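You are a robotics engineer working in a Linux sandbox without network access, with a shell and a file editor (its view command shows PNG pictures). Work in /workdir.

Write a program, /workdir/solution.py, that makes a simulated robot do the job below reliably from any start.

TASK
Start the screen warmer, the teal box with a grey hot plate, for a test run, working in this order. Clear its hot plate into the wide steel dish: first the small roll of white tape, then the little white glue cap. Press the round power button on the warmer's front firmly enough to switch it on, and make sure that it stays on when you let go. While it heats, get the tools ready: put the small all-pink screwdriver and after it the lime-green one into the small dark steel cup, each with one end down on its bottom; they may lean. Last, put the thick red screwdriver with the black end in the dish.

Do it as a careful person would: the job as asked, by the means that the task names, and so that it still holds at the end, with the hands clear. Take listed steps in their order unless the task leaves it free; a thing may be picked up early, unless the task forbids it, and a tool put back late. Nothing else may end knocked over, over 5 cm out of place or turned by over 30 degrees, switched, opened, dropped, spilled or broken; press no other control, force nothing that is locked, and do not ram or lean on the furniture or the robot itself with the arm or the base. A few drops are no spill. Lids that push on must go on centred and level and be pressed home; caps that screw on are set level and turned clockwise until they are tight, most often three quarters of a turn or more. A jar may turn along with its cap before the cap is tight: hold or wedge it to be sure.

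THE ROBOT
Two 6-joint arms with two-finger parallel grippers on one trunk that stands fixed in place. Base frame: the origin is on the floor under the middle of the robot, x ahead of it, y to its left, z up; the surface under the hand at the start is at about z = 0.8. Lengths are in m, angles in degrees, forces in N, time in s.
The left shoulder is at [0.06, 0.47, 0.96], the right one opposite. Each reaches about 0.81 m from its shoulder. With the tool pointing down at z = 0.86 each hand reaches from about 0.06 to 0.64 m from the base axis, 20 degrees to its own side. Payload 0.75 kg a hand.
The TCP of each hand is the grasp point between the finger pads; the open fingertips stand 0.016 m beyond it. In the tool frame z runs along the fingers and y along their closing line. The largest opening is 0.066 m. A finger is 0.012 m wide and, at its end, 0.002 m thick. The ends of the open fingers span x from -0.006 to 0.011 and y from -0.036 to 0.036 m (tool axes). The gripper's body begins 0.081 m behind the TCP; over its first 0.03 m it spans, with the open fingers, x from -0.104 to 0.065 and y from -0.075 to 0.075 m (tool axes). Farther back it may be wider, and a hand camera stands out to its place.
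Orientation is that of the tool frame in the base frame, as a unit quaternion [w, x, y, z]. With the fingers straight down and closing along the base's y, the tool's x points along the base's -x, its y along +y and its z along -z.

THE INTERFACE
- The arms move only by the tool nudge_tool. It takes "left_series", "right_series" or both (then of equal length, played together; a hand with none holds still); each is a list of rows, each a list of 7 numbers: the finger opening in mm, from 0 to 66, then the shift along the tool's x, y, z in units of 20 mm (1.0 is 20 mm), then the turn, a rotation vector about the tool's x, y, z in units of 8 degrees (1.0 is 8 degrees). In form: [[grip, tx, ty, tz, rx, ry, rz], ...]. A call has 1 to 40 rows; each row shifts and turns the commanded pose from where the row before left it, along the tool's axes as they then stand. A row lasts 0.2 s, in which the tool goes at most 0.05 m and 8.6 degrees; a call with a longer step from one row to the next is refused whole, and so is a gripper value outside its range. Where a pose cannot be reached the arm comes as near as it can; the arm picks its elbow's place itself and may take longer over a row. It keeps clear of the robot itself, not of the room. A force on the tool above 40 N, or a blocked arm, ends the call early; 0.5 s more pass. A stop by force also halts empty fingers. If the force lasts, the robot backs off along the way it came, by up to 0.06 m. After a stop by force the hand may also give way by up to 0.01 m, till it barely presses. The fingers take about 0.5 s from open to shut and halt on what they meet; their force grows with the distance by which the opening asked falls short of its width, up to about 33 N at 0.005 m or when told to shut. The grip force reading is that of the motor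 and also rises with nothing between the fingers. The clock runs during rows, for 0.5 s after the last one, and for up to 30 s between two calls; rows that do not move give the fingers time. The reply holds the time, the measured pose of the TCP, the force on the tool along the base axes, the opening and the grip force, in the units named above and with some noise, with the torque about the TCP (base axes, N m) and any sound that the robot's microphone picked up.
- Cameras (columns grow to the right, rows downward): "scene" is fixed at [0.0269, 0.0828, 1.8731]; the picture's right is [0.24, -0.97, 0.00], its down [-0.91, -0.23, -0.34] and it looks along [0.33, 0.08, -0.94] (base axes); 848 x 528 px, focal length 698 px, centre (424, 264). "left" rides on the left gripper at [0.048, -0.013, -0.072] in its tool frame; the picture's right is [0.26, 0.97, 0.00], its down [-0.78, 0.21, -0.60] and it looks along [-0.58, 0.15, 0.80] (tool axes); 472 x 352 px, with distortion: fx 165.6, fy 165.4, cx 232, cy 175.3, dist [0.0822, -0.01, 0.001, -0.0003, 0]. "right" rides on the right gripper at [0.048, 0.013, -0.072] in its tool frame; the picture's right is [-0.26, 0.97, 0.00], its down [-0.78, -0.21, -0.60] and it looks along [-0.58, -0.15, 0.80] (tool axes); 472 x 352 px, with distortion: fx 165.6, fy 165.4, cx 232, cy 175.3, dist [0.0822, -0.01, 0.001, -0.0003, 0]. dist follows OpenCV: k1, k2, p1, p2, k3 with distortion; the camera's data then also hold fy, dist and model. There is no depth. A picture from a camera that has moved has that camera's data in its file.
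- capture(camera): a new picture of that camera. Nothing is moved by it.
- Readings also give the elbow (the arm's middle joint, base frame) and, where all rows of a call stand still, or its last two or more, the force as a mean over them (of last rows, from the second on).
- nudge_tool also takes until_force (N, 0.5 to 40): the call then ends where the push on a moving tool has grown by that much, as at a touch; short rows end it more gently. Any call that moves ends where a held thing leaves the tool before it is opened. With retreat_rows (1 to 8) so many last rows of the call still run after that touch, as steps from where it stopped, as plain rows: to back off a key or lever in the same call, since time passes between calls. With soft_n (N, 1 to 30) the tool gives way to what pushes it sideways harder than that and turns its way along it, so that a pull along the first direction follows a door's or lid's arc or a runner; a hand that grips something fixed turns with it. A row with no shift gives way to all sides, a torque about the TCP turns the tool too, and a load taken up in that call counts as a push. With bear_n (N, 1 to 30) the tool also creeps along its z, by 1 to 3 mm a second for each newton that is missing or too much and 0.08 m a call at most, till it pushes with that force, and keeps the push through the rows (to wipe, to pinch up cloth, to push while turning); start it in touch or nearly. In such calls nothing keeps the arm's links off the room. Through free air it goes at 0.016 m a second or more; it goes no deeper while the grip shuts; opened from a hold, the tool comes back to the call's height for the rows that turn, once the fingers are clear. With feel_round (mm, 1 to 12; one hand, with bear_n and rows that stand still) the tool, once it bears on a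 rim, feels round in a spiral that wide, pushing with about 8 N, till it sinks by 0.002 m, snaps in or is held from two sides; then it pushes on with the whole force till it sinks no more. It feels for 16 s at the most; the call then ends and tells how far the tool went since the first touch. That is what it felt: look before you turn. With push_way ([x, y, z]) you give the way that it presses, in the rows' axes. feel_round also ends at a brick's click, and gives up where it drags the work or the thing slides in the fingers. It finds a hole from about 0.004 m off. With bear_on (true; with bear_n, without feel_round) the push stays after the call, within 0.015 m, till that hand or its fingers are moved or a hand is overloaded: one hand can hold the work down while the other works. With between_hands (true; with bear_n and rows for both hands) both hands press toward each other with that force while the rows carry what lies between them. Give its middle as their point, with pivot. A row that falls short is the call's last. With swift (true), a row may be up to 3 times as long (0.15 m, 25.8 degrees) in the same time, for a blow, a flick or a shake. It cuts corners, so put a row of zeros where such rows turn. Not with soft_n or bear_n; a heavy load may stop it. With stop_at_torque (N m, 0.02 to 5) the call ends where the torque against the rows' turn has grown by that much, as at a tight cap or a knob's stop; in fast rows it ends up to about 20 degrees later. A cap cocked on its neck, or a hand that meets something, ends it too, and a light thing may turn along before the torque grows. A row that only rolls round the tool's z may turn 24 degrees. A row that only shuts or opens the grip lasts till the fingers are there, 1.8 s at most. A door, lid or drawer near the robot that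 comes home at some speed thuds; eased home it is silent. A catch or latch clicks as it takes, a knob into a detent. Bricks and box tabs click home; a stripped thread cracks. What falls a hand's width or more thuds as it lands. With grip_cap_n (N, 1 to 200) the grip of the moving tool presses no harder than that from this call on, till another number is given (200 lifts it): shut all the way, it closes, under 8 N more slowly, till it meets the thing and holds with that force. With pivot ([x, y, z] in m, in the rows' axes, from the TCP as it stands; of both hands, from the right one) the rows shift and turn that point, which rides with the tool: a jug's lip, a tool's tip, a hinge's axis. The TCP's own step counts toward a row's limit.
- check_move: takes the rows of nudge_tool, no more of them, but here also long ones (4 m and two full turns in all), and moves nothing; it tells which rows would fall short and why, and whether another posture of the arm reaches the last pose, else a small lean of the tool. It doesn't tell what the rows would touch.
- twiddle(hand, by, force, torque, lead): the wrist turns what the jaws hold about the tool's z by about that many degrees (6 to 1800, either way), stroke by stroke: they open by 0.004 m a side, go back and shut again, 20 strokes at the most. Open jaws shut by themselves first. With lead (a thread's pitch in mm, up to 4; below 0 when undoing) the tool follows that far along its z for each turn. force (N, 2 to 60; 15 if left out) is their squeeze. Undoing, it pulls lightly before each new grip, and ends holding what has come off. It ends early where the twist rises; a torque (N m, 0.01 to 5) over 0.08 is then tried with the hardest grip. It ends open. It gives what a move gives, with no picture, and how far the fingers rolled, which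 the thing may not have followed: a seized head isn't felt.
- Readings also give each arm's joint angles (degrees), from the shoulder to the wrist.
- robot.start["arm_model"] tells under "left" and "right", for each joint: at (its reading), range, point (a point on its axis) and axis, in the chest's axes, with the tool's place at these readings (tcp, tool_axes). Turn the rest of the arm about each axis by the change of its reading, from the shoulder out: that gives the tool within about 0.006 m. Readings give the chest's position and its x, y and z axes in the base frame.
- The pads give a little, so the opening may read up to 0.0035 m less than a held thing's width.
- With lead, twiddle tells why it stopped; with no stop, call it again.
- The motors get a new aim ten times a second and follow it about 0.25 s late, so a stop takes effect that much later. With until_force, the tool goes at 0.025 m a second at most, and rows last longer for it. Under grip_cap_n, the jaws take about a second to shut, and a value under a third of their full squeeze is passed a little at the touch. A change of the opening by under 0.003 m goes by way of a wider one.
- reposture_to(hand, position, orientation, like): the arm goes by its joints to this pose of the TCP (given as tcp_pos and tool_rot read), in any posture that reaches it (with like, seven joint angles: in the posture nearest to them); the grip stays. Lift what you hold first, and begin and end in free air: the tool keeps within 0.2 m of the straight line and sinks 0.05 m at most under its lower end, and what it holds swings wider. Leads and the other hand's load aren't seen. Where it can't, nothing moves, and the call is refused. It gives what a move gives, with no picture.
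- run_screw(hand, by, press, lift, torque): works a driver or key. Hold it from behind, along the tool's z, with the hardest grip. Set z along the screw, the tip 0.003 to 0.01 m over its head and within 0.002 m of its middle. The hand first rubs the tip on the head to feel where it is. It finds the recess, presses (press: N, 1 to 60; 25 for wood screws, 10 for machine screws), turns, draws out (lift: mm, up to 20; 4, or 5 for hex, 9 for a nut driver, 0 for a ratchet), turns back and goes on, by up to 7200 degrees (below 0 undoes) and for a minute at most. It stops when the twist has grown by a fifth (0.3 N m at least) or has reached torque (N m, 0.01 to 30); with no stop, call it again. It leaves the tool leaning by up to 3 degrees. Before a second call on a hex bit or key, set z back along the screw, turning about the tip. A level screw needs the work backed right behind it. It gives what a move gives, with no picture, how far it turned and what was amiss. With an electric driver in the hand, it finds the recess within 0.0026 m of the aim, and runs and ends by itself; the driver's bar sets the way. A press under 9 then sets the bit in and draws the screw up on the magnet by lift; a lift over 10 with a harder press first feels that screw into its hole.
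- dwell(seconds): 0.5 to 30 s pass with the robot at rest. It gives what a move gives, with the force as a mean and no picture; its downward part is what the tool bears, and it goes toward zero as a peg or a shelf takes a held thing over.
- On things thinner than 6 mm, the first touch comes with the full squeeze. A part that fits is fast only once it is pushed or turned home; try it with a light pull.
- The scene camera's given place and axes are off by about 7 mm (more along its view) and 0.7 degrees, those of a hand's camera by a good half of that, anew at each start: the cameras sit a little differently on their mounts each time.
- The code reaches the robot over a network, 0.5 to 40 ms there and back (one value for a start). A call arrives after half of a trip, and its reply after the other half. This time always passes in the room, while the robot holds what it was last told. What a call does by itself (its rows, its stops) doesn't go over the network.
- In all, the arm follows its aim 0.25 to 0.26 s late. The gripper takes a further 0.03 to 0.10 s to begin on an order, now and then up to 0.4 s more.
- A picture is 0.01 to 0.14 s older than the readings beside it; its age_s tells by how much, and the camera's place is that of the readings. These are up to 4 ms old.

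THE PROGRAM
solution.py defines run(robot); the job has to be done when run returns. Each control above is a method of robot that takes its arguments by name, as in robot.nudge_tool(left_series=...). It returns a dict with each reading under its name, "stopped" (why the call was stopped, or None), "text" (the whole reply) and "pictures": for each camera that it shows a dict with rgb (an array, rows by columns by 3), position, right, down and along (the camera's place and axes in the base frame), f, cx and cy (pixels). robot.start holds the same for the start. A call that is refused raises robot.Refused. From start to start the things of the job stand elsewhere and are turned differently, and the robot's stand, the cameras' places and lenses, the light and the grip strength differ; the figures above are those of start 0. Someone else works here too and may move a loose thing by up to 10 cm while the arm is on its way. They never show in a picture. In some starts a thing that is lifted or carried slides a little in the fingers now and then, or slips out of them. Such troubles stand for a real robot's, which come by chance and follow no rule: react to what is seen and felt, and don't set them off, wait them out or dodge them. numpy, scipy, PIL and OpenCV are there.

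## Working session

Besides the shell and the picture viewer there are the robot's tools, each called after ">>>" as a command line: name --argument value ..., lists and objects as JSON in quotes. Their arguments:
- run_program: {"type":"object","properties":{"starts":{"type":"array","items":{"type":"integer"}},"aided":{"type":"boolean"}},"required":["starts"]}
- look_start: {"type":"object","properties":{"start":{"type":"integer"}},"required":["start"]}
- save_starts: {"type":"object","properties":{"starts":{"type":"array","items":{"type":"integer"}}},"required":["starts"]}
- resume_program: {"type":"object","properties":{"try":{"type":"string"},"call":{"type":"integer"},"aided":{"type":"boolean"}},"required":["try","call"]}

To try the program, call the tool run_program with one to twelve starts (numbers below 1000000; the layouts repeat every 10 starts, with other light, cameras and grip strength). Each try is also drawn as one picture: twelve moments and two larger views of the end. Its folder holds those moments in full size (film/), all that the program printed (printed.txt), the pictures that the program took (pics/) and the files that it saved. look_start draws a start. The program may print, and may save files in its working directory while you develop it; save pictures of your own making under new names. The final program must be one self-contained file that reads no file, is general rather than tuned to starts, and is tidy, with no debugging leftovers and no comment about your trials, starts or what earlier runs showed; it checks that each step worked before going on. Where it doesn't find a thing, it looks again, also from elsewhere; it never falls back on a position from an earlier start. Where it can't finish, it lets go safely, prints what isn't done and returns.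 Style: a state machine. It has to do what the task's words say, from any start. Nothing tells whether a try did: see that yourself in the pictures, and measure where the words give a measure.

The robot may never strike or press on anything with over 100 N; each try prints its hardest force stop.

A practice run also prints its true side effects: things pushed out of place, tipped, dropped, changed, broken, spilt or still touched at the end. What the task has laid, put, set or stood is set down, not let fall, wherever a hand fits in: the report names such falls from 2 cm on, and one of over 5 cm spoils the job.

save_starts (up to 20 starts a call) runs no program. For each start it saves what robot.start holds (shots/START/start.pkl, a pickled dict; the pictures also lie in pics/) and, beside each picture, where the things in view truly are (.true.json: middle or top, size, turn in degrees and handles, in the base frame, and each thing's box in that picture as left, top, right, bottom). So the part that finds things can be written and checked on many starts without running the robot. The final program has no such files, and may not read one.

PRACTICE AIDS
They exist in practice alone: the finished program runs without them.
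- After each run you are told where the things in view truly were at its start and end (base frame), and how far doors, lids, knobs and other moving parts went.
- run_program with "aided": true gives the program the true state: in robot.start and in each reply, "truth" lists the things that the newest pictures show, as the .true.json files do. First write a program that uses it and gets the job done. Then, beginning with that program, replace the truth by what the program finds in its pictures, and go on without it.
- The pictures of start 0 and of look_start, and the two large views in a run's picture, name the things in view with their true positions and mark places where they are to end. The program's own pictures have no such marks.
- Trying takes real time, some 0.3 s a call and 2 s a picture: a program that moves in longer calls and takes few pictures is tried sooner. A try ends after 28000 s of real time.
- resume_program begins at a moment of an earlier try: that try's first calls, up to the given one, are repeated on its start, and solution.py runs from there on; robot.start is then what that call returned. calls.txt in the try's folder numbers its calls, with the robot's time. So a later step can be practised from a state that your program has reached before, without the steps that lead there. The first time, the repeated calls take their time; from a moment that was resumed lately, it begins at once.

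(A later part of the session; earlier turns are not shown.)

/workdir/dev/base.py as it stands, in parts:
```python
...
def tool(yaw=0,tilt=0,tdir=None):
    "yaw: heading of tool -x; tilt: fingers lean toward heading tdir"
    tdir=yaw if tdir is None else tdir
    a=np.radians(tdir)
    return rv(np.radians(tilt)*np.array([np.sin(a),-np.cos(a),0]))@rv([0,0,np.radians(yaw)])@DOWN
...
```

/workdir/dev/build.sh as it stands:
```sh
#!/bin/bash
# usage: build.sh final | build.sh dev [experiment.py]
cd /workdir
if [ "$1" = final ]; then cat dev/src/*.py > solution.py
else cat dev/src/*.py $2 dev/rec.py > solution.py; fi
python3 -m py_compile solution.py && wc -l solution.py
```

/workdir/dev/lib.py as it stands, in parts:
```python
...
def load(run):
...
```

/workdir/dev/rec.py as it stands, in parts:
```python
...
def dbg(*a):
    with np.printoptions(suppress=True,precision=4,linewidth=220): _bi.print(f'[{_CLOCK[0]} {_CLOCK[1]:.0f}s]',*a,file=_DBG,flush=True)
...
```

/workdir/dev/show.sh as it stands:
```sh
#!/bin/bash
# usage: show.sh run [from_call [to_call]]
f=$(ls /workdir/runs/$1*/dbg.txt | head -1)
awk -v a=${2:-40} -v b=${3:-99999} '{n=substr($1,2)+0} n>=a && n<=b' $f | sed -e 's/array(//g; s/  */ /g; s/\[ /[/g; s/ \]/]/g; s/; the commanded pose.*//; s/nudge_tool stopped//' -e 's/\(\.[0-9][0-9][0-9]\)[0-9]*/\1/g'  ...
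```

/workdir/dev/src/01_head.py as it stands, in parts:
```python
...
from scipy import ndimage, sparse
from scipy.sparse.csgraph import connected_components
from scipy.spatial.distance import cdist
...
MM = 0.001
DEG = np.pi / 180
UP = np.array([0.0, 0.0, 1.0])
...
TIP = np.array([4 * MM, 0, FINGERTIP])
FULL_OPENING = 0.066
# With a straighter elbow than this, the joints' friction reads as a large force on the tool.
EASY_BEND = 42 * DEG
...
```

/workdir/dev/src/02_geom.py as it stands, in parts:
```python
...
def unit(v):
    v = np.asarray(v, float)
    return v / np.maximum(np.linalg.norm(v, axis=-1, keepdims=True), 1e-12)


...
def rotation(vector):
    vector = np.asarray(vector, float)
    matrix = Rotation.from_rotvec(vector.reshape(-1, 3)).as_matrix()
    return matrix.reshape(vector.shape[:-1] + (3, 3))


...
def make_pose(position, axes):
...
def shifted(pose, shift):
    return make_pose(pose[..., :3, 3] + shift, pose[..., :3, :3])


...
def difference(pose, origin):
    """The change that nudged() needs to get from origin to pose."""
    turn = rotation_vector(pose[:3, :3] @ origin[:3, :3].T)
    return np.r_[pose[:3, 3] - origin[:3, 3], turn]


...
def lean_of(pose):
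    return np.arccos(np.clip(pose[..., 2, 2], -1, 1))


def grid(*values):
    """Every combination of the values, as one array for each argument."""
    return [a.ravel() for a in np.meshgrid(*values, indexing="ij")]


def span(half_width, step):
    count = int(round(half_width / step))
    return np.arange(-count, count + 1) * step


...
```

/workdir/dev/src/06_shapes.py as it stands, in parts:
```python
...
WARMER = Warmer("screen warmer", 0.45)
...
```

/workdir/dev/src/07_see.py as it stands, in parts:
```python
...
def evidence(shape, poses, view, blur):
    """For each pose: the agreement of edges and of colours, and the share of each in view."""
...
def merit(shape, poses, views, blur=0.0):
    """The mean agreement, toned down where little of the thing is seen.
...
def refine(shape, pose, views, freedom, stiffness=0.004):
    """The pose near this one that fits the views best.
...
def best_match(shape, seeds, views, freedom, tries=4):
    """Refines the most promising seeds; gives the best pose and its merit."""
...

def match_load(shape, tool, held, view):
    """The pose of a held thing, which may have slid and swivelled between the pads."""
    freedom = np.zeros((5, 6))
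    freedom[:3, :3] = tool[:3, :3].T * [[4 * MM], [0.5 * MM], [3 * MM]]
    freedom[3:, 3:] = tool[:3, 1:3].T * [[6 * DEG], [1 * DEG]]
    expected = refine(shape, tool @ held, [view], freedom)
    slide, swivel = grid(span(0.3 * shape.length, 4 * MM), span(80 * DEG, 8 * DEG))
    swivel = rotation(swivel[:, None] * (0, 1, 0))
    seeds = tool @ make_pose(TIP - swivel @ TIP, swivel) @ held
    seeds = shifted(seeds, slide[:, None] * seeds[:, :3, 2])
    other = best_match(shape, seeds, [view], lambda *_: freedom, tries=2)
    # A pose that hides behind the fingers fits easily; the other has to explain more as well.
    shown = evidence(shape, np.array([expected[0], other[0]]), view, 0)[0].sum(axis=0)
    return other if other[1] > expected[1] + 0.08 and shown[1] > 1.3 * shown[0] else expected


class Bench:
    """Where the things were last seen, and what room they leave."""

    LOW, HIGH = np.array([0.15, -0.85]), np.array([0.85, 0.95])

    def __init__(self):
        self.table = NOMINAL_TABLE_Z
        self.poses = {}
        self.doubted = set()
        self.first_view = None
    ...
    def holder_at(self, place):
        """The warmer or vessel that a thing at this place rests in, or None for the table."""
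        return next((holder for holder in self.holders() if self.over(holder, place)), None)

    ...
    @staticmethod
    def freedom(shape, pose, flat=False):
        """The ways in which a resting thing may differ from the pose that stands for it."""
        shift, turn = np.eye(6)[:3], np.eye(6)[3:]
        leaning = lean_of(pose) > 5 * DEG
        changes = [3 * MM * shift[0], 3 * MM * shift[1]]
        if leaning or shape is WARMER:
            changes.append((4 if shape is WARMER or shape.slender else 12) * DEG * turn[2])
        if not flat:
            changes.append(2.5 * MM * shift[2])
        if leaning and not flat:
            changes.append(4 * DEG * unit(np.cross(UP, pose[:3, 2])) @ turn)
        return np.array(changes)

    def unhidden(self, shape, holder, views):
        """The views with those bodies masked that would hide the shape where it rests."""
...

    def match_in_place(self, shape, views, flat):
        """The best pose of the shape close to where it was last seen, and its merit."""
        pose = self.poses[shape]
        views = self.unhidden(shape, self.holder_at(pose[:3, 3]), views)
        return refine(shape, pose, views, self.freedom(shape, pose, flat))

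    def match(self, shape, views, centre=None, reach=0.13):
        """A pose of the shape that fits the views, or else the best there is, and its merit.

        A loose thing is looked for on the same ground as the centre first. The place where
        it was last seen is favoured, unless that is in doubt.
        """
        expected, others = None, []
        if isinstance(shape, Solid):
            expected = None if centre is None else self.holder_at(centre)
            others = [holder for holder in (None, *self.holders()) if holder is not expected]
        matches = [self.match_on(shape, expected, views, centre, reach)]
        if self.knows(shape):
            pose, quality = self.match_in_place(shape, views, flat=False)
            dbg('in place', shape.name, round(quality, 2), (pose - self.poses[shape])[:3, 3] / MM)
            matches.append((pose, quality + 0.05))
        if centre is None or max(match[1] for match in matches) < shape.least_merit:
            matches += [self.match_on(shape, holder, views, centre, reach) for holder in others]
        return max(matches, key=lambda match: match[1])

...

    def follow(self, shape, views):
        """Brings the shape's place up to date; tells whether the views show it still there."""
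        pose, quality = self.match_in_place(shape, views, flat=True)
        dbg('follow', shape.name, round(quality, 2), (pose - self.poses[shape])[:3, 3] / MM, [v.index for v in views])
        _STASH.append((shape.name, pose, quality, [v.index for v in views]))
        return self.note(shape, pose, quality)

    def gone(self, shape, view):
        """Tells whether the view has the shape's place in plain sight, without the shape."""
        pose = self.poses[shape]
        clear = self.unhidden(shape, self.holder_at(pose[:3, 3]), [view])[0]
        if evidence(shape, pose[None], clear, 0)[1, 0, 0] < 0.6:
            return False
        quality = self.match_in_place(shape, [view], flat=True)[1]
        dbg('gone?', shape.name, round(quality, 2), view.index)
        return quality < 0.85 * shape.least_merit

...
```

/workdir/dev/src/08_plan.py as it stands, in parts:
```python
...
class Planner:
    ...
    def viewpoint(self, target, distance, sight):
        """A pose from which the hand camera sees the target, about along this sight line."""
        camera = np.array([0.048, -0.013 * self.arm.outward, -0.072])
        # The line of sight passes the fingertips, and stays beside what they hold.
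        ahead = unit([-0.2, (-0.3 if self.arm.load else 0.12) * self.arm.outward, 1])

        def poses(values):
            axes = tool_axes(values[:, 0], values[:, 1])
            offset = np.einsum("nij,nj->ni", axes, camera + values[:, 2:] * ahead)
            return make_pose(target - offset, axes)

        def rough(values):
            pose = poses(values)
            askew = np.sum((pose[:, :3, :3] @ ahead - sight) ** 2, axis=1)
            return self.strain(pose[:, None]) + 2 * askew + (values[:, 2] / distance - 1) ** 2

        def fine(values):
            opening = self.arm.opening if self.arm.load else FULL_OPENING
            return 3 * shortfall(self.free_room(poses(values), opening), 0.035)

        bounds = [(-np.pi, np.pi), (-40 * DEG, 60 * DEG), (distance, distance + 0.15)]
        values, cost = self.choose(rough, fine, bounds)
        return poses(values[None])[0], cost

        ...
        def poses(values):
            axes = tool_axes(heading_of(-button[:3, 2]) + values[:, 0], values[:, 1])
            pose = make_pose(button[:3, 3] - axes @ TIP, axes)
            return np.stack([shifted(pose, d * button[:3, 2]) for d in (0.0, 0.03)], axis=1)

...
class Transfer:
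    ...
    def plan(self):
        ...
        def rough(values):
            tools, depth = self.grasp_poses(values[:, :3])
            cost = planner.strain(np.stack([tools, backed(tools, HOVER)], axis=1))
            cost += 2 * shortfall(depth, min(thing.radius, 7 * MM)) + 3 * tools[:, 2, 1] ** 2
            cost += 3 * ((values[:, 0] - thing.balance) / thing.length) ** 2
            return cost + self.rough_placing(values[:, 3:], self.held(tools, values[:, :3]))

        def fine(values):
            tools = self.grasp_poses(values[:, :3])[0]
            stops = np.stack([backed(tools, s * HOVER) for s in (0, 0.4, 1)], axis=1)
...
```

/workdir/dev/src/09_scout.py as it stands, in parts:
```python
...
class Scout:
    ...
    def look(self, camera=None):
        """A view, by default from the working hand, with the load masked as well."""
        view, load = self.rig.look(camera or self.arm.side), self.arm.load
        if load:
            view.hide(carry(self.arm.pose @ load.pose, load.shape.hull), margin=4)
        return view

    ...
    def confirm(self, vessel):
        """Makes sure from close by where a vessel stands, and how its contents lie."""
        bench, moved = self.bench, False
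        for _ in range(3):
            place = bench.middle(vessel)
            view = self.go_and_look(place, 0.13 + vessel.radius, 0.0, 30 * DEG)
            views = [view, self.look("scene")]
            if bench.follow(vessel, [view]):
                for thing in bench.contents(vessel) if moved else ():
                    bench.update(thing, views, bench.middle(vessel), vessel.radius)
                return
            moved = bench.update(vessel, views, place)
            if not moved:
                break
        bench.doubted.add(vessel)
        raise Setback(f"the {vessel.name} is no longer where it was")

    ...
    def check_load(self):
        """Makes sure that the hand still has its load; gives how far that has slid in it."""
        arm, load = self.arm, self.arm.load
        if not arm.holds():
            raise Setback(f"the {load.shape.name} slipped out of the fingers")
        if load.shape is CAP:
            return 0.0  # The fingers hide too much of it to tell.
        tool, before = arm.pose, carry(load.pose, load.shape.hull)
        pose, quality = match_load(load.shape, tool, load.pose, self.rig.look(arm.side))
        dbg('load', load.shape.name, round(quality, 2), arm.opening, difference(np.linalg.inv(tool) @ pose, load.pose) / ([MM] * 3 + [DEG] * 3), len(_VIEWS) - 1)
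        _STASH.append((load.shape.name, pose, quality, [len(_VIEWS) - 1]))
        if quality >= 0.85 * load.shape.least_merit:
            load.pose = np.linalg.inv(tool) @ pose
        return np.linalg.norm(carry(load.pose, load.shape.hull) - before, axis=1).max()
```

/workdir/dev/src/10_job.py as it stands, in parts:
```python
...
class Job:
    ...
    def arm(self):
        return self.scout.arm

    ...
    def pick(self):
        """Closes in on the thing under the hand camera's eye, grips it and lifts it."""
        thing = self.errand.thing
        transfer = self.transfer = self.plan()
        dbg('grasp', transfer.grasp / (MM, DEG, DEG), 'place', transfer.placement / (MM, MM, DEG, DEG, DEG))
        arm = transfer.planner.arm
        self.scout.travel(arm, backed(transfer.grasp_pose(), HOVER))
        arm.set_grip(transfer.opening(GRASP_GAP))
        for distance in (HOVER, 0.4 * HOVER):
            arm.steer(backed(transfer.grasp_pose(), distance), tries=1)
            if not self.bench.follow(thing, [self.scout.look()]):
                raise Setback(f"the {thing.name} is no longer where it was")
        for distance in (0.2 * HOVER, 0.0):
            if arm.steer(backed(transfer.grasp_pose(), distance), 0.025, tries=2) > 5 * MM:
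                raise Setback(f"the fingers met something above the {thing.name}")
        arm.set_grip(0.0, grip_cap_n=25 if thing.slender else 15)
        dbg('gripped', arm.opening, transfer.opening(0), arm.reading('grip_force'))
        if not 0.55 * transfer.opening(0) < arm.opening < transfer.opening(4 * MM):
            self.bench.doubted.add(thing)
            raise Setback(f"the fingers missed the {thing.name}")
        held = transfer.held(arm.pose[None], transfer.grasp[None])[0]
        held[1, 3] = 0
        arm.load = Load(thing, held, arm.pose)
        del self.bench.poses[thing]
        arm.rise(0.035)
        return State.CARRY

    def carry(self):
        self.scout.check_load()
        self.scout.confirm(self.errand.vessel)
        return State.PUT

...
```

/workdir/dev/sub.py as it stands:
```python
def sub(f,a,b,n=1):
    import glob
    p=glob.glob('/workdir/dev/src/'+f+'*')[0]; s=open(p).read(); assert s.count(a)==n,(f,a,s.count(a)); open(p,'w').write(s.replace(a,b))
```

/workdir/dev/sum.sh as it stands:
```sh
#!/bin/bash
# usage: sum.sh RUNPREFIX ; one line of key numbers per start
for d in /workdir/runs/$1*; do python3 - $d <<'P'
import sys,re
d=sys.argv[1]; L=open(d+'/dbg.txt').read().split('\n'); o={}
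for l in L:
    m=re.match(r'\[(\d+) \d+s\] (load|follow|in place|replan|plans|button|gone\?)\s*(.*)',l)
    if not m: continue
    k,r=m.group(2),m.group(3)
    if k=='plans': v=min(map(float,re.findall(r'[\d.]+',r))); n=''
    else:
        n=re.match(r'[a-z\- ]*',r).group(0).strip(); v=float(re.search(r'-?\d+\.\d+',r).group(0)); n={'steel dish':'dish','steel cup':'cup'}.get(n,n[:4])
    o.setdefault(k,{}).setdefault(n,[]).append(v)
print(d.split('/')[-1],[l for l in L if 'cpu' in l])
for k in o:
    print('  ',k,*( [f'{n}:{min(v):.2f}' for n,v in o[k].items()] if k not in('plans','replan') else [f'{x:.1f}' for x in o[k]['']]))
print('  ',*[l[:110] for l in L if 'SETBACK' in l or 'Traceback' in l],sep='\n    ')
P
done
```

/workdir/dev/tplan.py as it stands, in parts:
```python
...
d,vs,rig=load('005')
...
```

```bash
cd /workdir && cat > /tmp/e.py <<'E'
exec(open('/workdir/dev/sub.py').read())
s=open('/workdir/dev/src/07_see.py').read(); i=s.index('def match_load('); j=s.index('class Bench:')
s=s[:i]+'''def match_load(shape, tool, held, view):
    """The pose of a held thing in the tool frame, where it has plainly slid or swivelled.

    One view says little about the pose, so the old one stands unless it is clearly worse.
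    """
    freedom = np.zeros((5, 6))
    freedom[:3, :3] = tool[:3, :3].T * [[3 * MM], [MM], [2 * MM]]
    freedom[3:, 3:] = tool[:3, 1:3].T * [[3 * DEG], [DEG]]
    old, old_merit = refine(shape, tool @ held, [view], freedom / 2)
    slide, swivel = grid(span(0.3 * shape.length, 4 * MM), span(80 * DEG, 8 * DEG))
    swivel = rotation(swivel[:, None] * (0, 1, 0))
    seeds = tool @ make_pose(TIP - swivel @ TIP, swivel) @ held
    seeds = shifted(seeds, slide[:, None] * seeds[:, :3, 2])
    new, new_merit = best_match(shape, seeds, [view], lambda *_: freedom, tries=3)
    # A pose that hides behind the fingers fits easily; it has to explain more as well.
    shown = evidence(shape, np.array([old, new]), view, 0)[0].sum(axis=0)
    dbg('load', shape.name, round(old_merit, 2), round(new_merit, 2), shown, difference(np.linalg.inv(tool) @ new, held) / ([MM] * 3 + [DEG] * 3), view.index)
    _STASH.append((shape.name, tool @ held, -2, [view.index]))
    if new_merit > max(old_merit + 0.1, shape.least_merit) and shown[1] > 1.2 * shown[0]:
        dbg('SLID')
        return np.linalg.inv(tool) @ new
    return held


'''+s[j:]
open('/workdir/dev/src/07_see.py','w').write(s)
s=open('/workdir/dev/src/09_scout.py').read(); i=s.index('        tool, before = arm.pose')
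s=s[:i]+'''        before = carry(load.pose, load.shape.hull)
        load.pose = match_load(load.shape, arm.pose, load.pose, self.rig.look(arm.side))
        return np.linalg.norm(carry(load.pose, load.shape.hull) - before, axis=1).max()


'''
open('/workdir/dev/src/09_scout.py','w').write(s)
sub('07','''    def freedom(shape, pose, flat=False):
        """The ways in which a resting thing may differ from the pose that stands for it."""
        shift, turn = np.eye(6)[:3], np.eye(6)[3:]
        leaning = lean_of(pose) > 5 * DEG
        changes = [3 * MM * shift[0], 3 * MM * shift[1]]
        if leaning or shape is WARMER:
            changes.append((4 if shape is WARMER or shape.slender else 12) * DEG * turn[2])
        if not flat:
            changes.append(2.5 * MM * shift[2])
        if leaning and not flat:
            changes.append(4 * DEG * unit(np.cross(UP, pose[:3, 2])) @ turn)
        return np.array(changes)
''','''    def freedom(shape, pose, view=None):
        """The ways in which a resting thing may differ from the pose that stands for it.

        Given a single view, they are only those that it shows well.
        """
        shifts, turns = np.diag([3 * MM, 3 * MM, 2.5 * MM]), []
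        if view is not None:
            shifts = 3 * MM * np.linalg.svd([view.position - pose[:3, 3]])[2][1:]
        leaning = lean_of(pose) > 5 * DEG
        if leaning or shape is WARMER:
            turns.append((4 if shape is WARMER or shape.slender else 12) * DEG * UP)
        if leaning and view is None:
            turns.append(4 * DEG * unit(np.cross(UP, pose[:3, 2])))
        return block_diag(shifts, np.reshape(turns, (-1, 3)))
''')
sub('01','from scipy.sparse.csgraph','from scipy.linalg import block_diag\nfrom scipy.sparse.csgraph')
sub('07','''    def match_in_place(self, shape, views, flat):
        """The best pose of the shape close to where it was last seen, and its merit."""
        pose = self.poses[shape]
        views = self.unhidden(shape, self.holder_at(pose[:3, 3]), views)
        return refine(shape, pose, views, self.freedom(shape, pose, flat))
''','''    def match_in_place(self, shape, views):
        """The best pose of the shape close to where it was last seen, and its merit."""
        pose = self.poses[shape]
        freedom = self.freedom(shape, pose, views[0] if len(views) == 1 else None)
        views = self.unhidden(shape, self.holder_at(pose[:3, 3]), views)
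        return refine(shape, pose, views, freedom)
''')
sub('07','self.match_in_place(shape, views, flat=False)','self.match_in_place(shape, views)')
sub('07','''    def follow(self, shape, views):
        """Brings the shape's place up to date; tells whether the views show it still there."""
        pose, quality = self.match_in_place(shape, views, flat=True)
        dbg('follow', shape.name, round(quality, 2), (pose - self.poses[shape])[:3, 3] / MM, [v.index for v in views])
        _STASH.append((shape.name, pose, quality, [v.index for v in views]))
''','''    def follow(self, shape, view):
        """Brings the shape's place up to date; tells whether the view shows it still there."""
        pose, quality = self.match_in_place(shape, [view])
        dbg('follow', shape.name, round(quality, 2), (pose - self.poses[shape])[:3, 3] / MM, view.index)
        _STASH.append((shape.name, pose, quality, [view.index]))
''')
sub('07','self.match_in_place(shape, [view], flat=True)[1]','self.match_in_place(shape, [view])[1]')
sub('09','bench.follow(vessel, [view])','bench.follow(vessel, view)')
sub('10','self.bench.follow(thing, [self.scout.look()])','self.bench.follow(thing, self.scout.look())')
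sub('08','''            cost += 3 * ((values[:, 0] - thing.balance) / thing.length) ** 2
''','''            cost += 3 * ((values[:, 0] - thing.balance) / thing.length) ** 2
            # The hand camera should see a long thing from the side.
            end_on = tools[:, :3, :3] @ unit(TIP - HAND_CAMERA) @ self.bench.poses[thing][:3, 2]
            cost += 0.4 * thing.slender * end_on**4
''')
sub('08','''        camera = np.array([0.048, -0.013 * self.arm.outward, -0.072])
''','''        camera = HAND_CAMERA - (0, 0.013 * self.arm.outward, 0)
''')
sub('01','FULL_OPENING = 0.066\n','HAND_CAMERA = np.array([0.048, 0, -0.072])\nFULL_OPENING = 0.066\n')
E
python3 /tmp/e.py; sed -i 's/q==-1/q==-1/' dev/replay.py; python3 dev/tplan.py 0 6 8 2>&1 | cut -c1-250
```

```text
start 0 [0.31  0.096 0.826]
tape roll [2.07 2.54] 5.7s   grasp s 10 ang 43 depth [5.6] tilt 43 zhead -75 xhead -75 yslope 0 m 26 room [10.]   place [ -3.  19. -42.   0.   0.] tilt 43 zhead -42 xhead -42 yslope -0 m 9 room [ 3. 13. 27. 44. 17. 32.] m 9   wall 25 others 100
glue cap [1.8  2.05] 6.3s   grasp s 15 ang 51 depth [6.3] tilt 51 zhead 140 xhead 140 yslope 0 m 27 room [14.]   place [ 32.  21. -35.   0.   0.] tilt 51 zhead -35 xhead -35 yslope 0 m 7 room [ 2.  9. 22. 40. 16. 35.] m 7   wall 16 others 13
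pink screwdriver [0.44 0.45] 5.9s   grasp s 78 ang 89 depth [5.6] tilt 0 zhead -90 xhead 83 yslope -0 m 21 room [74.]   place [-14.  -9.  24.  35.  -1.] tilt 54 zhead 23 xhead 24 yslope -0 m 15 room [ 9. 27. 54. 96. 29. 45.] m 15   wall 6 others 100
lime-green screwdriver [0.77 0.84] 8.2s   grasp s 80 ang 73 depth [6.7] tilt 14 zhead 36 xhead -144 yslope -0 m 15 room [18.]   place [-16.   4.  46.  21.   2.] tilt 52 zhead 48 xhead 47 yslope 1 m 23 room [ 9. 14. 20. 45. 26. 50.] m 21   wall 6 othe
red screwdriver [1.16 1.06] 9.6s   grasp s 84 ang 60 depth [5.4] tilt 29 zhead -14 xhead -14 yslope -0 m 8 room [29.]   place [-49.  25. 132. 108. -11.] tilt 50 zhead -35 xhead -56 yslope 11 m 8 room [ 8. 20. 38. 57. 27. 44.] m 8   wall 6 others 7
start 6 [0.336 0.089 0.826]
pink screwdriver [0.44 0.47] 5.9s   grasp s 78 ang 89 depth [5.6] tilt 0 zhead -96 xhead 83 yslope -0 m 20 room [65.]   place [-16.   0.   6.  35.   7.] tilt 54 zhead 15 xhead 6 yslope 4 m 18 room [ 9. 28. 54. 96. 29. 45.] m 16   wall 6 others 100
lime-green screwdriver [0.76 0.85] 8.4s   grasp s 81 ang 70 depth [6.8] tilt 17 zhead 36 xhead -144 yslope -0 m 15 room [28.]   place [-13. -11. -21.  20.   6.] tilt 49 zhead -14 xhead -18 yslope 2 m 14 room [11. 16. 23. 47. 30. 54.] m 14   wall 6 ot
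red screwdriver [1.56 1.05] 9.3s   grasp s 81 ang 59 depth [5.4] tilt 30 zhead -14 xhead -14 yslope -0 m 8 room [9.]   place [-49.  27. 130. 108. -12.] tilt 50 zhead -37 xhead -59 yslope 11 m 8 room [ 9. 22. 39. 57. 28. 45.] m 8   wall 6 others 7
start 8 [0.383 0.126 0.826]
pink screwdriver [0.52 0.56] 7.6s   grasp s 79 ang 89 depth [5.5] tilt 0 zhead -74 xhead 83 yslope -0 m 20 room [65.]   place [-12. -11.  13.  33.  16.] tilt 57 zhead 31 xhead 13 yslope 8 m 11 room [12. 30. 91. 96. 27. 43.] m 11   wall 6 others 63
lime-green screwdriver [0.6  0.67] 9.5s   grasp s 82 ang 62 depth [6.7] tilt 25 zhead 36 xhead -144 yslope 0 m 16 room [20.]   place [-17.  -1.  40.  30.  -7.] tilt 33 zhead 29 xhead 37 yslope -3 m 21 room [ 9. 11. 16. 41. 22. 36.] m 21   wall 6 othe
red screwdriver [1.64 1.47] 10.3s   grasp s 72 ang 97 depth [5.3] tilt 9 zhead -165 xhead -15 yslope -5 m 16 room [12.]   place [ 46.   5.  28. 106. -57.] tilt 57 zhead -64 xhead -146 yslope 54 m 9 room [ 7. 17. 26. 41. 20. 39.] m 9   wall 9 others 6
```

```bash
cd /workdir && dev/build.sh dev && python3 - <<'E'
s=open('/workdir/dev/sum.sh').read()
s=s.replace("if 'SETBACK' in l or","if 'SETBACK' in l or 'SLID' in l or")
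open('/workdir/dev/sum.sh','w').write(s)
E
```

```text
2279 solution.py
```

>>> run_program --starts '[26,28,21,30,47,55]' --aided true

```text
start 26: the program ran to its end; ended at 698 s after 317 calls; force stops 1, the hardest at 40 N; side effects: none; picture: runs/014_start26/film.png
truly, at the start (base frame, m): tape roll middle [0.425, 0.58, 0.891], turned -90.0 degrees; steel parts dish middle [0.595, -0.019, 0.821], turned -90.0 degrees; glue cap middle [0.355, 0.58, 0.895], turned -90.0 degrees; screen warmer key middle [0.313, 0.57, 0.837], slid to -0.0 (shut 0.0, open 0.002); pink screwdriver middle [0.498, -0.232, 0.806], turned 83.0 degrees; steel rinse cup middle [0.336, 0.089, 0.826], turned -140.0 degrees; green screwdriver middle [0.383, 0.239, 0.807], turned -144.0 degrees; red screwdriver middle [0.499, 0.164, 0.808], turned -104.0 degrees; bottle cap middle [0.36, -0.494, 0.98], turned -152.0 degrees; alcohol bottle middle [0.36, -0.494, 0.893], turned -152.0 degrees; microfibre cloth middle [0.438, -0.424, 0.805], its own corners [[0.376, -0.418, 0.803], [0.391, -0.463, 0.804], [0.496, -0.44, 0.806], [0.473, -0.374, 0.803]], 44% lying open; black wrapper middle [0.437, -0.499, 0.8], its own corners [[0.399, -0.48, 0.8], [0.409, -0.534, 0.8], [0.476, -0.518, 0.8], [0.465, -0.465, 0.801]], 100% lying open; camera module middle [0.475, -0.449, 0.806], turned -115.0 degrees; broad tweezer leg middle [0.362, -0.365, 0.81], turned to -0.0 degrees (shut 0.0, open 4.0); old battery middle [0.49, -0.432, 0.802], turned -124.0 degrees; broad tweezers middle [0.36, -0.367, 0.806], turned -125.0 degrees
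truly, at the end (base frame, m): tape roll middle [0.601, -0.005, 0.821], turned 122.0 degrees; steel parts dish middle [0.595, -0.019, 0.821], turned -90.0 degrees; screen warmer key middle [0.313, 0.57, 0.837], slid to -0.0 (shut 0.0, open 0.002); pink screwdriver middle [0.351, 0.088, 0.843], turned 18.0 degrees; steel rinse cup middle [0.335, 0.088, 0.826], turned -140.0 degrees; green screwdriver middle [0.342, 0.1, 0.845], turned 54.0 degrees; red screwdriver middle [0.594, -0.04, 0.834], turned -133.0 degrees; screen warmer middle [0.39, 0.65, 0.842], turned -90.0 degrees; alcohol bottle middle [0.36, -0.494, 0.893], turned -152.0 degrees; main board middle [0.35, -0.83, 0.801], turned -78.0 degrees; screen warmer cord middle [0.366, 0.913, 0.81]; red lead middle [0.476, -0.598, 0.805]; pliers middle [0.35, -0.958, 0.808], turned -10.0 degrees; black wrapper middle [0.437, -0.499, 0.8], its own corners [[0.399, -0.48, 0.8], [0.409, -0.534, 0.8], [0.476, -0.518, 0.8], [0.465, -0.465, 0.801]], 100% lying open
truly, parts that move: screen warmer key slides from 0 (shut) to 2 (open) mm: -0 at the start, -0 to 1.5 on the way, -0 at the end; broad tweezer leg turns from 0 (shut) to 4 (open) degrees: -0 at the start, -0 to -0 on the way, -0 at the end; gold swivel cap turns from 0 (shut) to 360 (open) degrees: 0.1 at the start, 0.1 to 0.1 on the way, 0.1 at the end; green swivel cap turns from 0 (shut) to 360 (open) degrees: 0 at the start, 0 to 1.1 on the way, 0.6 at the end; red swivel cap turns from 0 (shut) to 360 (open) degrees: -0 at the start, -4.3 to 5.3 on the way, 5.3 at the end; fine tweezer leg turns from 0 (shut) to 6 (open) degrees: -0 at the start, -0 to -0 on the way, -0 at the end; pink swivel cap turns from 0 (shut) to 360 (open) degrees: -0 at the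 start, -0 to 0.2 on the way, 0.1 at the end; battery starter key slides from 0 (shut) to 2 (open) mm: -0 at the start, -0 to -0 on the way, -0 at the end
Setback while trying to put the lime-green screwdriver in the cup: the left arm stopped in row 1 (left hand): the force on the tool passed its limit at 40 N (the readings are from after the stop); the commanded pose is now the measured one
Setback while trying to put the lime-green screwdriver in the cup: no clear way for the left arm
The job is done.

start 28: the program ran to its end; ended at 731 s after 313 calls; force stops 0; side effects: none; picture: runs/014_start28/film.png
truly, at the start (base frame, m): tape roll middle [0.425, 0.58, 0.891], turned -90.0 degrees; steel parts dish middle [0.595, -0.019, 0.821], turned -90.0 degrees; glue cap middle [0.355, 0.58, 0.895], turned -90.0 degrees; screen warmer key middle [0.313, 0.57, 0.837], slid to -0.0 (shut 0.0, open 0.002); pink screwdriver middle [0.498, -0.232, 0.806], turned 83.0 degrees; steel rinse cup middle [0.383, 0.126, 0.826], turned -5.0 degrees; green screwdriver middle [0.383, 0.239, 0.807], turned -144.0 degrees; red screwdriver middle [0.499, 0.164, 0.808], turned -104.0 degrees; bottle cap middle [0.36, -0.494, 0.98], turned -152.0 degrees; alcohol bottle middle [0.36, -0.494, 0.893], turned -152.0 degrees; microfibre cloth middle [0.438, -0.424, 0.805], its own corners [[0.376, -0.418, 0.803], [0.391, -0.463, 0.804], [0.496, -0.44, 0.806], [0.473, -0.374, 0.803]], 44% lying open; black wrapper middle [0.437, -0.499, 0.8], its own corners [[0.399, -0.48, 0.8], [0.409, -0.534, 0.8], [0.476, -0.518, 0.8], [0.465, -0.465, 0.801]], 100% lying open; camera module middle [0.475, -0.449, 0.806], turned -115.0 degrees; broad tweezer leg middle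 [0.362, -0.365, 0.81], turned to -0.0 degrees (shut 0.0, open 4.0); old battery middle [0.49, -0.432, 0.802], turned -124.0 degrees; broad tweezers middle [0.36, -0.367, 0.806], turned -125.0 degrees
truly, at the end (base frame, m): tape roll middle [0.592, 0.001, 0.821], turned 127.0 degrees; steel parts dish middle [0.595, -0.018, 0.821], turned -89.0 degrees; glue cap middle [0.573, 0.017, 0.825], turned 81.0 degrees; screen warmer key middle [0.313, 0.57, 0.837], slid to -0.0 (shut 0.0, open 0.002); pink screwdriver middle [0.395, 0.135, 0.843], turned 45.0 degrees; steel rinse cup middle [0.382, 0.126, 0.826], turned -5.0 degrees; green screwdriver middle [0.394, 0.12, 0.845], turned -42.0 degrees; red screwdriver middle [0.582, -0.056, 0.84], turned 157.0 degrees; screen warmer middle [0.39, 0.65, 0.842], turned -90.0 degrees; alcohol bottle middle [0.36, -0.494, 0.893], turned -152.0 degrees; main board middle [0.35, -0.83, 0.801], turned -78.0 degrees; screen warmer cord middle [0.366, 0.913, 0.81]; red lead middle [0.476, -0.598, 0.805]; pliers middle [0.35, -0.958, 0.808], turned -10.0 degrees; black wrapper middle [0.437, -0.499, 0.8], its own corners [[0.399, -0.48, 0.8], [0.409, -0.534, 0.8], [0.476, -0.518, 0.8], [0.465, -0.465, 0.801]], 100% lying open
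truly, parts that move: screen warmer key slides from 0 (shut) to 2 (open) mm: -0 at the start, -0 to 1.5 on the way, -0 at the end; broad tweezer leg turns from 0 (shut) to 4 (open) degrees: -0 at the start, -0 to -0 on the way, -0 at the end; gold swivel cap turns from 0 (shut) to 360 (open) degrees: 0.1 at the start, 0.1 to 0.1 on the way, 0.1 at the end; green swivel cap turns from 0 (shut) to 360 (open) degrees: 0 at the start, 0 to 4.2 on the way, 4 at the end; fine tweezer leg turns from 0 (shut) to 6 (open) degrees: -0 at the start, -0 to -0 on the way, -0 at the end; pink swivel cap turns from 0 (shut) to 360 (open) degrees: -0 at the start, -0.3 to 0.1 on the way, 0.1 at the end; battery starter key slides from 0 (shut) to 2 (open) mm: -0 at the start, -0 to -0 on the way, -0 at the end; cover glass slides from 0 (shut) to 6 (open) mm: 0 at the start, 0 to 0 on the way, 0 at the end
Setback while trying to put the glue cap in the dish: the fingers missed the glue cap
The job is done.

start 21: the program ran to its end; ended at 771 s after 356 calls; force stops 0; side effects: none; picture: runs/014_start21/film.png
truly, at the start (base frame, m): tape roll middle [0.425, 0.58, 0.891], turned -90.0 degrees; steel parts dish middle [0.595, -0.019, 0.821], turned -90.0 degrees; glue cap middle [0.355, 0.58, 0.895], turned -90.0 degrees; screen warmer key middle [0.313, 0.57, 0.837], slid to -0.0 (shut 0.0, open 0.002); pink screwdriver middle [0.498, -0.232, 0.806], turned 83.0 degrees; steel rinse cup middle [0.426, 0.064, 0.826], turned 59.0 degrees; green screwdriver middle [0.383, 0.239, 0.807], turned -144.0 degrees; red screwdriver middle [0.499, 0.164, 0.808], turned -104.0 degrees; bottle cap middle [0.36, -0.494, 0.98], turned -152.0 degrees;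 alcohol bottle middle [0.36, -0.494, 0.893], turned -152.0 degrees; microfibre cloth middle [0.438, -0.424, 0.805], its own corners [[0.376, -0.418, 0.803], [0.391, -0.463, 0.804], [0.496, -0.44, 0.806], [0.473, -0.374, 0.803]], 44% lying open; black wrapper middle [0.437, -0.499, 0.8], its own corners [[0.399, -0.48, 0.8], [0.409, -0.534, 0.8], [0.476, -0.518, 0.8], [0.465, -0.465, 0.801]], 100% lying open; camera module middle [0.475, -0.449, 0.806], turned -115.0 degrees; broad tweezer leg middle [0.362, -0.365, 0.81], turned to -0.0 degrees (shut 0.0, open 4.0); old battery middle [0.49, -0.432, 0.802], turned -124.0 degrees; broad tweezers middle [0.36, -0.367, 0.806], turned -125.0 degrees
truly, at the end (base frame, m): tape roll middle [0.59, 0.0, 0.821], turned -33.0 degrees; steel parts dish middle [0.596, -0.018, 0.821], turned -88.0 degrees; glue cap middle [0.624, 0.009, 0.825], turned 129.0 degrees; screen warmer key middle [0.313, 0.57, 0.837], slid to -0.0 (shut 0.0, open 0.002); pink screwdriver middle [0.436, 0.075, 0.843], turned 83.0 degrees; steel rinse cup middle [0.426, 0.064, 0.826], turned 58.0 degrees; green screwdriver middle [0.42, 0.052, 0.845], turned -160.0 degrees; red screwdriver middle [0.618, -0.044, 0.839], turned -105.0 degrees; screen warmer middle [0.39, 0.65, 0.842], turned -90.0 degrees; main board middle [0.35, -0.83, 0.801], turned -78.0 degrees; screen warmer cord middle [0.366, 0.913, 0.81]; red lead middle [0.476, -0.598, 0.805]; pliers middle [0.35, -0.958, 0.808], turned -10.0 degrees
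truly, parts that move: screen warmer key slides from 0 (shut) to 2 (open) mm: -0 at the start, -0 to 1.5 on the way, -0 at the end; broad tweezer leg turns from 0 (shut) to 4 (open) degrees: -0 at the start, -0 to -0 on the way, -0 at the end; green swivel cap turns from 0 (shut) to 360 (open) degrees: 0 at the start, 0 to 0.1 on the way, 0.1 at the end; gold swivel cap turns from 0 (shut) to 360 (open) degrees: 0.1 at the start, 0.1 to 0.1 on the way, 0.1 at the end; red swivel cap turns from 0 (shut) to 360 (open) degrees: -0 at the start, -2.8 to 0.7 on the way, 0.2 at the end; fine tweezer leg turns from 0 (shut) to 6 (open) degrees: -0 at the start, -0 to -0 on the way, -0 at the end; pink swivel cap turns from 0 (shut) to 360 (open) degrees: -0 at the start, -0 to 1.8 on the way, 1.7 at the end; battery starter key slides from 0 (shut) to 2 (open) mm: -0 at the start, -0 to -0 on the way, -0 at the end
Setback while trying to switch the warmer on: the warmer did not stay on
Setback while trying to put the red screwdriver in the dish: there is no room for the red screwdriver in the steel dish
Setback while trying to put the red screwdriver in the dish: there is no room for the red screwdriver in the steel dish
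The job is done.

start 30: the program ran to its end; ended at 776 s after 361 calls; force stops 0; side effects: none; picture: runs/014_start30/film.png
truly, at the start (base frame, m): tape roll middle [0.425, 0.58, 0.891], turned -90.0 degrees; steel parts dish middle [0.595, -0.019, 0.821], turned -90.0 degrees; glue cap middle [0.355, 0.58, 0.895], turned -90.0 degrees; screen warmer key middle [0.313, 0.57, 0.837], slid to -0.0 (shut 0.0, open 0.002); pink screwdriver middle [0.498, -0.232, 0.806], turned 83.0 degrees; steel rinse cup middle [0.31, 0.096, 0.826], turned -158.0 degrees; green screwdriver middle [0.383, 0.239, 0.807], turned -144.0 degrees; red screwdriver middle [0.499, 0.164, 0.808], turned -104.0 degrees; bottle cap middle [0.36, -0.494, 0.98], turned -152.0 degrees; alcohol bottle middle [0.36, -0.494, 0.893], turned -152.0 degrees; microfibre cloth middle [0.438, -0.424, 0.805], its own corners [[0.376, -0.418, 0.803], [0.391, -0.463, 0.804], [0.496, -0.44, 0.806], [0.473, -0.374, 0.803]], 44% lying open; black wrapper middle [0.437, -0.499, 0.8], its own corners [[0.399, -0.48, 0.8], [0.409, -0.534, 0.8], [0.476, -0.518, 0.8], [0.465, -0.465, 0.801]], 100% lying open; camera module middle [0.475, -0.449, 0.806], turned -115.0 degrees; broad tweezer leg middle [0.362, -0.365, 0.81], turned to -0.0 degrees (shut 0.0, open 4.0); old battery middle [0.49, -0.432, 0.802], turned -124.0 degrees; broad tweezers middle [0.36, -0.367, 0.806], turned -125.0 degrees
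truly, at the end (base frame, m): tape roll middle [0.593, 0.001, 0.821], turned -47.0 degrees; steel parts dish middle [0.594, -0.018, 0.821], turned -91.0 degrees; pink screwdriver middle [0.324, 0.096, 0.842], turned 14.0 degrees; steel rinse cup middle [0.31, 0.096, 0.826], turned -158.0 degrees; green screwdriver middle [0.383, 0.239, 0.807], turned -144.0 degrees; red screwdriver middle [0.499, 0.164, 0.808], turned -104.0 degrees; bottle cap middle [0.36, -0.494, 0.98], turned -152.0 degrees; screen warmer middle [0.391, 0.65, 0.842], turned -90.0 degrees; alcohol bottle middle [0.36, -0.494, 0.893], turned -152.0 degrees; main board middle [0.35, -0.83, 0.801], turned -78.0 degrees; screen warmer cord middle [0.366, 0.913, 0.81]; red lead middle [0.476, -0.598, 0.805]; black wrapper middle [0.437, -0.499, 0.8], its own corners [[0.399, -0.48, 0.8], [0.409, -0.534, 0.8], [0.476, -0.518, 0.8], [0.465, -0.465, 0.801]], 100% lying open; pliers middle [0.35, -0.958, 0.808], turned -10.0 degrees
truly, parts that move: screen warmer key slides from 0 (shut) to 2 (open) mm: -0 at the start, -0 to 1.5 on the way, -0 at the end; broad tweezer leg turns from 0 (shut) to 4 (open) degrees: -0 at the start, -0 to -0 on the way, -0 at the end; gold swivel cap turns from 0 (shut) to 360 (open) degrees: 0.1 at the start, 0.1 to 0.1 on the way, 0.1 at the end; green swivel cap turns from 0 (shut) to 360 (open) degrees: 0 at the start, 0 to 0 on the way, 0 at the end; red swivel cap turns from 0 (shut) to 360 (open) degrees: -0 at the start, -0 to -0 on the way, -0 at the end; fine tweezer leg turns from 0 (shut) to 6 (open) degrees: -0 at the start, -0 to -0 on the way, -0 at the end; pink swivel cap turns from 0 (shut) to 360 (open) degrees: -0 at the start, -0.4 to -0 on the way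, -0 at the end; battery starter key slides from 0 (shut) to 2 (open) mm: -0 at the start, -0 to -0 on the way, -0 at the end
Setback while trying to put the lime-green screwdriver in the cup: the fingers met something above the lime-green screwdriver
Setback while trying to put the lime-green screwdriver in the cup: the fingers met something above the lime-green screwdriver
Setback while trying to put the lime-green screwdriver in the cup: the fingers met something above the lime-green screwdriver
Setback while trying to put the lime-green screwdriver in the cup: the fingers met something above the lime-green screwdriver
Setback while trying to put the lime-green screwdriver in the cup: the fingers met something above the lime-green screwdriver
Setback while trying to put the lime-green screwdriver in the cup: the fingers met something above the lime-green screwdriver
Setback while trying to put the lime-green screwdriver in the cup: the fingers met something above the lime-green screwdriver
Not done: put the lime-green screwdriver in the cup; put the red screwdriver in the dish.

start 47: the program ran to its end; ended at 692 s after 302 calls; force stops 0; side effects: none; picture: runs/014_start47/film.png
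truly, at the start (base frame, m): tape roll middle [0.425, 0.58, 0.891], turned -90.0 degrees; steel parts dish middle [0.595, -0.019, 0.821], turned -90.0 degrees; glue cap middle [0.355, 0.58, 0.895], turned -90.0 degrees; screen warmer key middle [0.313, 0.57, 0.837], slid to -0.0 (shut 0.0, open 0.002); pink screwdriver middle [0.498, -0.232, 0.806], turned 83.0 degrees; steel rinse cup middle [0.439, 0.065, 0.826], turned -120.0 degrees; green screwdriver middle [0.383, 0.239, 0.807], turned -144.0 degrees; red screwdriver middle [0.499, 0.164, 0.808], turned -104.0 degrees; bottle cap middle [0.36, -0.494, 0.98], turned -152.0 degrees; alcohol bottle middle [0.36, -0.494, 0.893], turned -152.0 degrees; microfibre cloth middle [0.438, -0.424, 0.805], its own corners [[0.376, -0.418, 0.803], [0.391, -0.463, 0.804], [0.496, -0.44, 0.806], [0.473, -0.374, 0.803]], 44% lying open; black wrapper middle [0.437, -0.499, 0.8], its own corners [[0.399, -0.48, 0.8], [0.409, -0.534, 0.8], [0.476, -0.518, 0.8], [0.465, -0.465, 0.801]], 100% lying open; camera module middle [0.475, -0.449, 0.806], turned -115.0 degrees; broad tweezer leg middle [0.362, -0.365, 0.81], turned to -0.0 degrees (shut 0.0, open 4.0); old battery middle [0.49, -0.432, 0.802], turned -124.0 degrees; broad tweezers middle [0.36, -0.367, 0.806], turned -125.0 degrees
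truly, at the end (base frame, m): tape roll middle [0.587, 0.003, 0.821], turned -30.0 degrees; steel parts dish middle [0.595, -0.018, 0.821], turned -89.0 degrees; screen warmer key middle [0.313, 0.57, 0.837], slid to -0.0 (shut 0.0, open 0.002); pink screwdriver middle [0.443, 0.079, 0.843], turned 142.0 degrees; steel rinse cup middle [0.439, 0.065, 0.826], turned -120.0 degrees; green screwdriver middle [0.434, 0.052, 0.845], turned -107.0 degrees; red screwdriver middle [0.598, -0.052, 0.838], turned -122.0 degrees; screen warmer middle [0.39, 0.65, 0.842], turned -90.0 degrees; alcohol bottle middle [0.36, -0.494, 0.893], turned -152.0 degrees; main board middle [0.35, -0.83, 0.801], turned -78.0 degrees; screen warmer cord middle [0.366, 0.913, 0.81]; red lead middle [0.476, -0.598, 0.805]; pliers middle [0.35, -0.958, 0.808], turned -10.0 degrees; black wrapper middle [0.437, -0.499, 0.8], its own corners [[0.399, -0.48, 0.8], [0.409, -0.534, 0.8], [0.476, -0.518, 0.8], [0.465, -0.465, 0.801]], 100% lying open
truly, parts that move: screen warmer key slides from 0 (shut) to 2 (open) mm: -0 at the start, -0 to 1.5 on the way, -0 at the end; broad tweezer leg turns from 0 (shut) to 4 (open) degrees: -0 at the start, -0 to -0 on the way, -0 at the end; green swivel cap turns from 0 (shut) to 360 (open) degrees: 0 at the start, -1 to 0 on the way, -1 at the end; gold swivel cap turns from 0 (shut) to 360 (open) degrees: 0.1 at the start, 0.1 to 0.1 on the way, 0.1 at the end; red swivel cap turns from 0 (shut) to 360 (open) degrees: -0 at the start, -7.9 to -0 on the way, -5.2 at the end; fine tweezer leg turns from 0 (shut) to 6 (open) degrees: -0 at the start, -0 to -0 on the way, -0 at the end; pink swivel cap turns from 0 (shut) to 360 (open) degrees: -0 at the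 start, -0.5 to -0 on the way, -0.5 at the end; battery starter key slides from 0 (shut) to 2 (open) mm: -0 at the start, -0 to -0 on the way, -0 at the end
Setback while trying to put the lime-green screwdriver in the cup: the pink screwdriver is not seen resting in the steel cup
The job is done.

start 55: the program ran to its end; ended at 653 s after 296 calls; force stops 0; side effects: none; picture: runs/014_start55/film.png
truly, at the start (base frame, m): tape roll middle [0.425, 0.58, 0.891], turned -90.0 degrees; steel parts dish middle [0.595, -0.019, 0.821], turned -90.0 degrees; glue cap middle [0.355, 0.58, 0.895], turned -90.0 degrees; screen warmer key middle [0.313, 0.57, 0.837], slid to -0.0 (shut 0.0, open 0.002); pink screwdriver middle [0.498, -0.232, 0.806], turned 83.0 degrees; steel rinse cup middle [0.336, 0.101, 0.826], turned -19.0 degrees; green screwdriver middle [0.383, 0.239, 0.807], turned -144.0 degrees; red screwdriver middle [0.499, 0.164, 0.808], turned -104.0 degrees; bottle cap middle [0.36, -0.494, 0.98], turned -152.0 degrees; alcohol bottle middle [0.36, -0.494, 0.893], turned -152.0 degrees; microfibre cloth middle [0.438, -0.424, 0.805], its own corners [[0.376, -0.418, 0.803], [0.391, -0.463, 0.804], [0.496, -0.44, 0.806], [0.473, -0.374, 0.803]], 44% lying open; black wrapper middle [0.437, -0.499, 0.8], its own corners [[0.399, -0.48, 0.8], [0.409, -0.534, 0.8], [0.476, -0.518, 0.8], [0.465, -0.465, 0.801]], 100% lying open; camera module middle [0.475, -0.449, 0.806], turned -115.0 degrees; broad tweezer leg middle [0.362, -0.365, 0.81], turned to -0.0 degrees (shut 0.0, open 4.0); old battery middle [0.49, -0.432, 0.802], turned -124.0 degrees; broad tweezers middle [0.36, -0.367, 0.806], turned -125.0 degrees
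truly, at the end (base frame, m): tape roll middle [0.59, 0.003, 0.821], turned 120.0 degrees; steel parts dish middle [0.595, -0.019, 0.821], turned -90.0 degrees; glue cap middle [0.623, 0.002, 0.825], turned 110.0 degrees; screen warmer key middle [0.313, 0.57, 0.837], slid to -0.0 (shut 0.0, open 0.002); pink screwdriver middle [0.349, 0.107, 0.843], turned 32.0 degrees; steel rinse cup middle [0.335, 0.101, 0.826], turned -19.0 degrees; green screwdriver middle [0.346, 0.093, 0.845], turned -81.0 degrees; red screwdriver middle [0.602, -0.037, 0.834], turned -112.0 degrees; bottle cap middle [0.36, -0.494, 0.98], turned -152.0 degrees; screen warmer middle [0.39, 0.65, 0.842], turned -90.0 degrees; alcohol bottle middle [0.36, -0.494, 0.893], turned -152.0 degrees; main board middle [0.35, -0.83, 0.801], turned -78.0 degrees; screen warmer cord middle [0.366, 0.913, 0.81]; red lead middle [0.476, -0.598, 0.805]; pliers middle [0.35, -0.958, 0.808], turned -10.0 degrees; black wrapper middle [0.437, -0.499, 0.8], its own corners [[0.399, -0.48, 0.8], [0.409, -0.534, 0.8], [0.476, -0.518, 0.8], [0.465, -0.465, 0.801]], 100% lying open
truly, parts that move: screen warmer key slides from 0 (shut) to 2 (open) mm: -0 at the start, -0 to 1.5 on the way, -0 at the end; broad tweezer leg turns from 0 (shut) to 4 (open) degrees: -0 at the start, -0 to -0 on the way, -0 at the end; green swivel cap turns from 0 (shut) to 360 (open) degrees: 0 at the start, 0 to 0.6 on the way, 0.4 at the end; gold swivel cap turns from 0 (shut) to 360 (open) degrees: 0.1 at the start, 0.1 to 0.1 on the way, 0.1 at the end; red swivel cap turns from 0 (shut) to 360 (open) degrees: -0 at the start, -0 to 9.1 on the way, 9.1 at the end; fine tweezer leg turns from 0 (shut) to 6 (open) degrees: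 -0 at the start, -0 to -0 on the way, -0 at the end; pink swivel cap turns from 0 (shut) to 360 (open) degrees: -0 at the start, -0 to 2.4 on the way, 1.7 at the end; battery starter key slides from 0 (shut) to 2 (open) mm: -0 at the start, -0 to -0 on the way, -0 at the end
The job is done.
```

```bash
cd /workdir; dev/show.sh 014_start30 0 99999 'moved|viewpoint|gone' | awk '/FIND lime/{f=1} f' | head -34; dev/show.sh 014_start30 0 99999 | grep -E "table"
```

```text
[202 442s] ===== FIND lime-green screwdriver
[209 468s] match lime-green screwdriver on None 0.56 ([0.380, 0.236, 0.802]), [-0.8 , -0.6 , 0.07])) [73, 74, 75]
[209 468s] in place lime-green screwdriver 0.59 [0.503 -0.385 -4.255]
[209 468s] ===== PICK lime-green screwdriver
[209 468s] plans [0.72 0.8]
[209 468s] grasp [16.602 53.604 -0.104] place [-16.248 4.042 40.771 22.973 3.660]
[214 498s] step [0.407 0.836 0.201] [-8.3 13.3 1.4]
[215 498s] follow lime-green screwdriver 0.72 [0.702 1.282 0.451] 76
[216 500s] step [-0.327 0.381 -0.791] [0.9 -4.8 6.3]
[217 500s] follow lime-green screwdriver 0.71 [-0.252 -0.401 -0.114] 77
[218 502s] step [-0.354 0.370 0.152] [0. -4.8 6.4]
[219 504s] step [2.559 2.887 -6.119] [-6.9 -6.1 20.3]
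[220 505s] step [2.265 3.194 -6.121] [-20.5 8.4 25.6]
[220 505s] SETBACK the fingers met something above the lime-green screwdriver
[220 505s] ===== RECOVER lime-green screwdriver
[225 512s] ===== NEXT lime-green screwdriver
[226 512s] ===== FIND lime-green screwdriver
[233 522s] match lime-green screwdriver on None 0.57 ([0.381 , 0.238, 0.805]), [-0.79, -0.61, -0.01])) [79, 80, 81]
[233 522s] in place lime-green screwdriver 0.6 [0.341 -0.625 0.378]
[233 522s] ===== PICK lime-green screwdriver
[233 522s] plans [0.72 0.79]
[233 522s] grasp [16.365 62.564 -0.066] place [-15.894 5.307 36.638 22.952 -5.087]
[237 541s] follow lime-green screwdriver 0.7 [-0.975 0.285 -0.186] 82
[238 543s] step [0.293 0.569 -1.494] [1.7 -4.6 6.]
[239 543s] follow lime-green screwdriver 0.71 [0.440 0.274 0.071] 83
[240 545s] step [-0.334 -0.979 0.593] [1.5 -4.1 6.5]
[241 547s] step [2.701 0.799 -5.699] [-16.4 11.1 19.1]
[242 548s] step [1.902 1.165 -5.403] [-20.7 10.8 27.]
[242 548s] SETBACK the fingers met something above the lime-green screwdriver
[242 548s] ===== RECOVER lime-green screwdriver
[247 554s] ===== NEXT lime-green screwdriver
[248 554s] ===== FIND lime-green screwdriver
[255 565s] match lime-green screwdriver on None 0.56 ([0.381, 0.238, 0.806]), [-0.79, -0.61, -0.01])) [85, 86, 87]
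[255 565s] in place lime-green screwdriver 0.6 [0.381 -0.771 -0.105]
[36 80s] table 0.798 0.800
```

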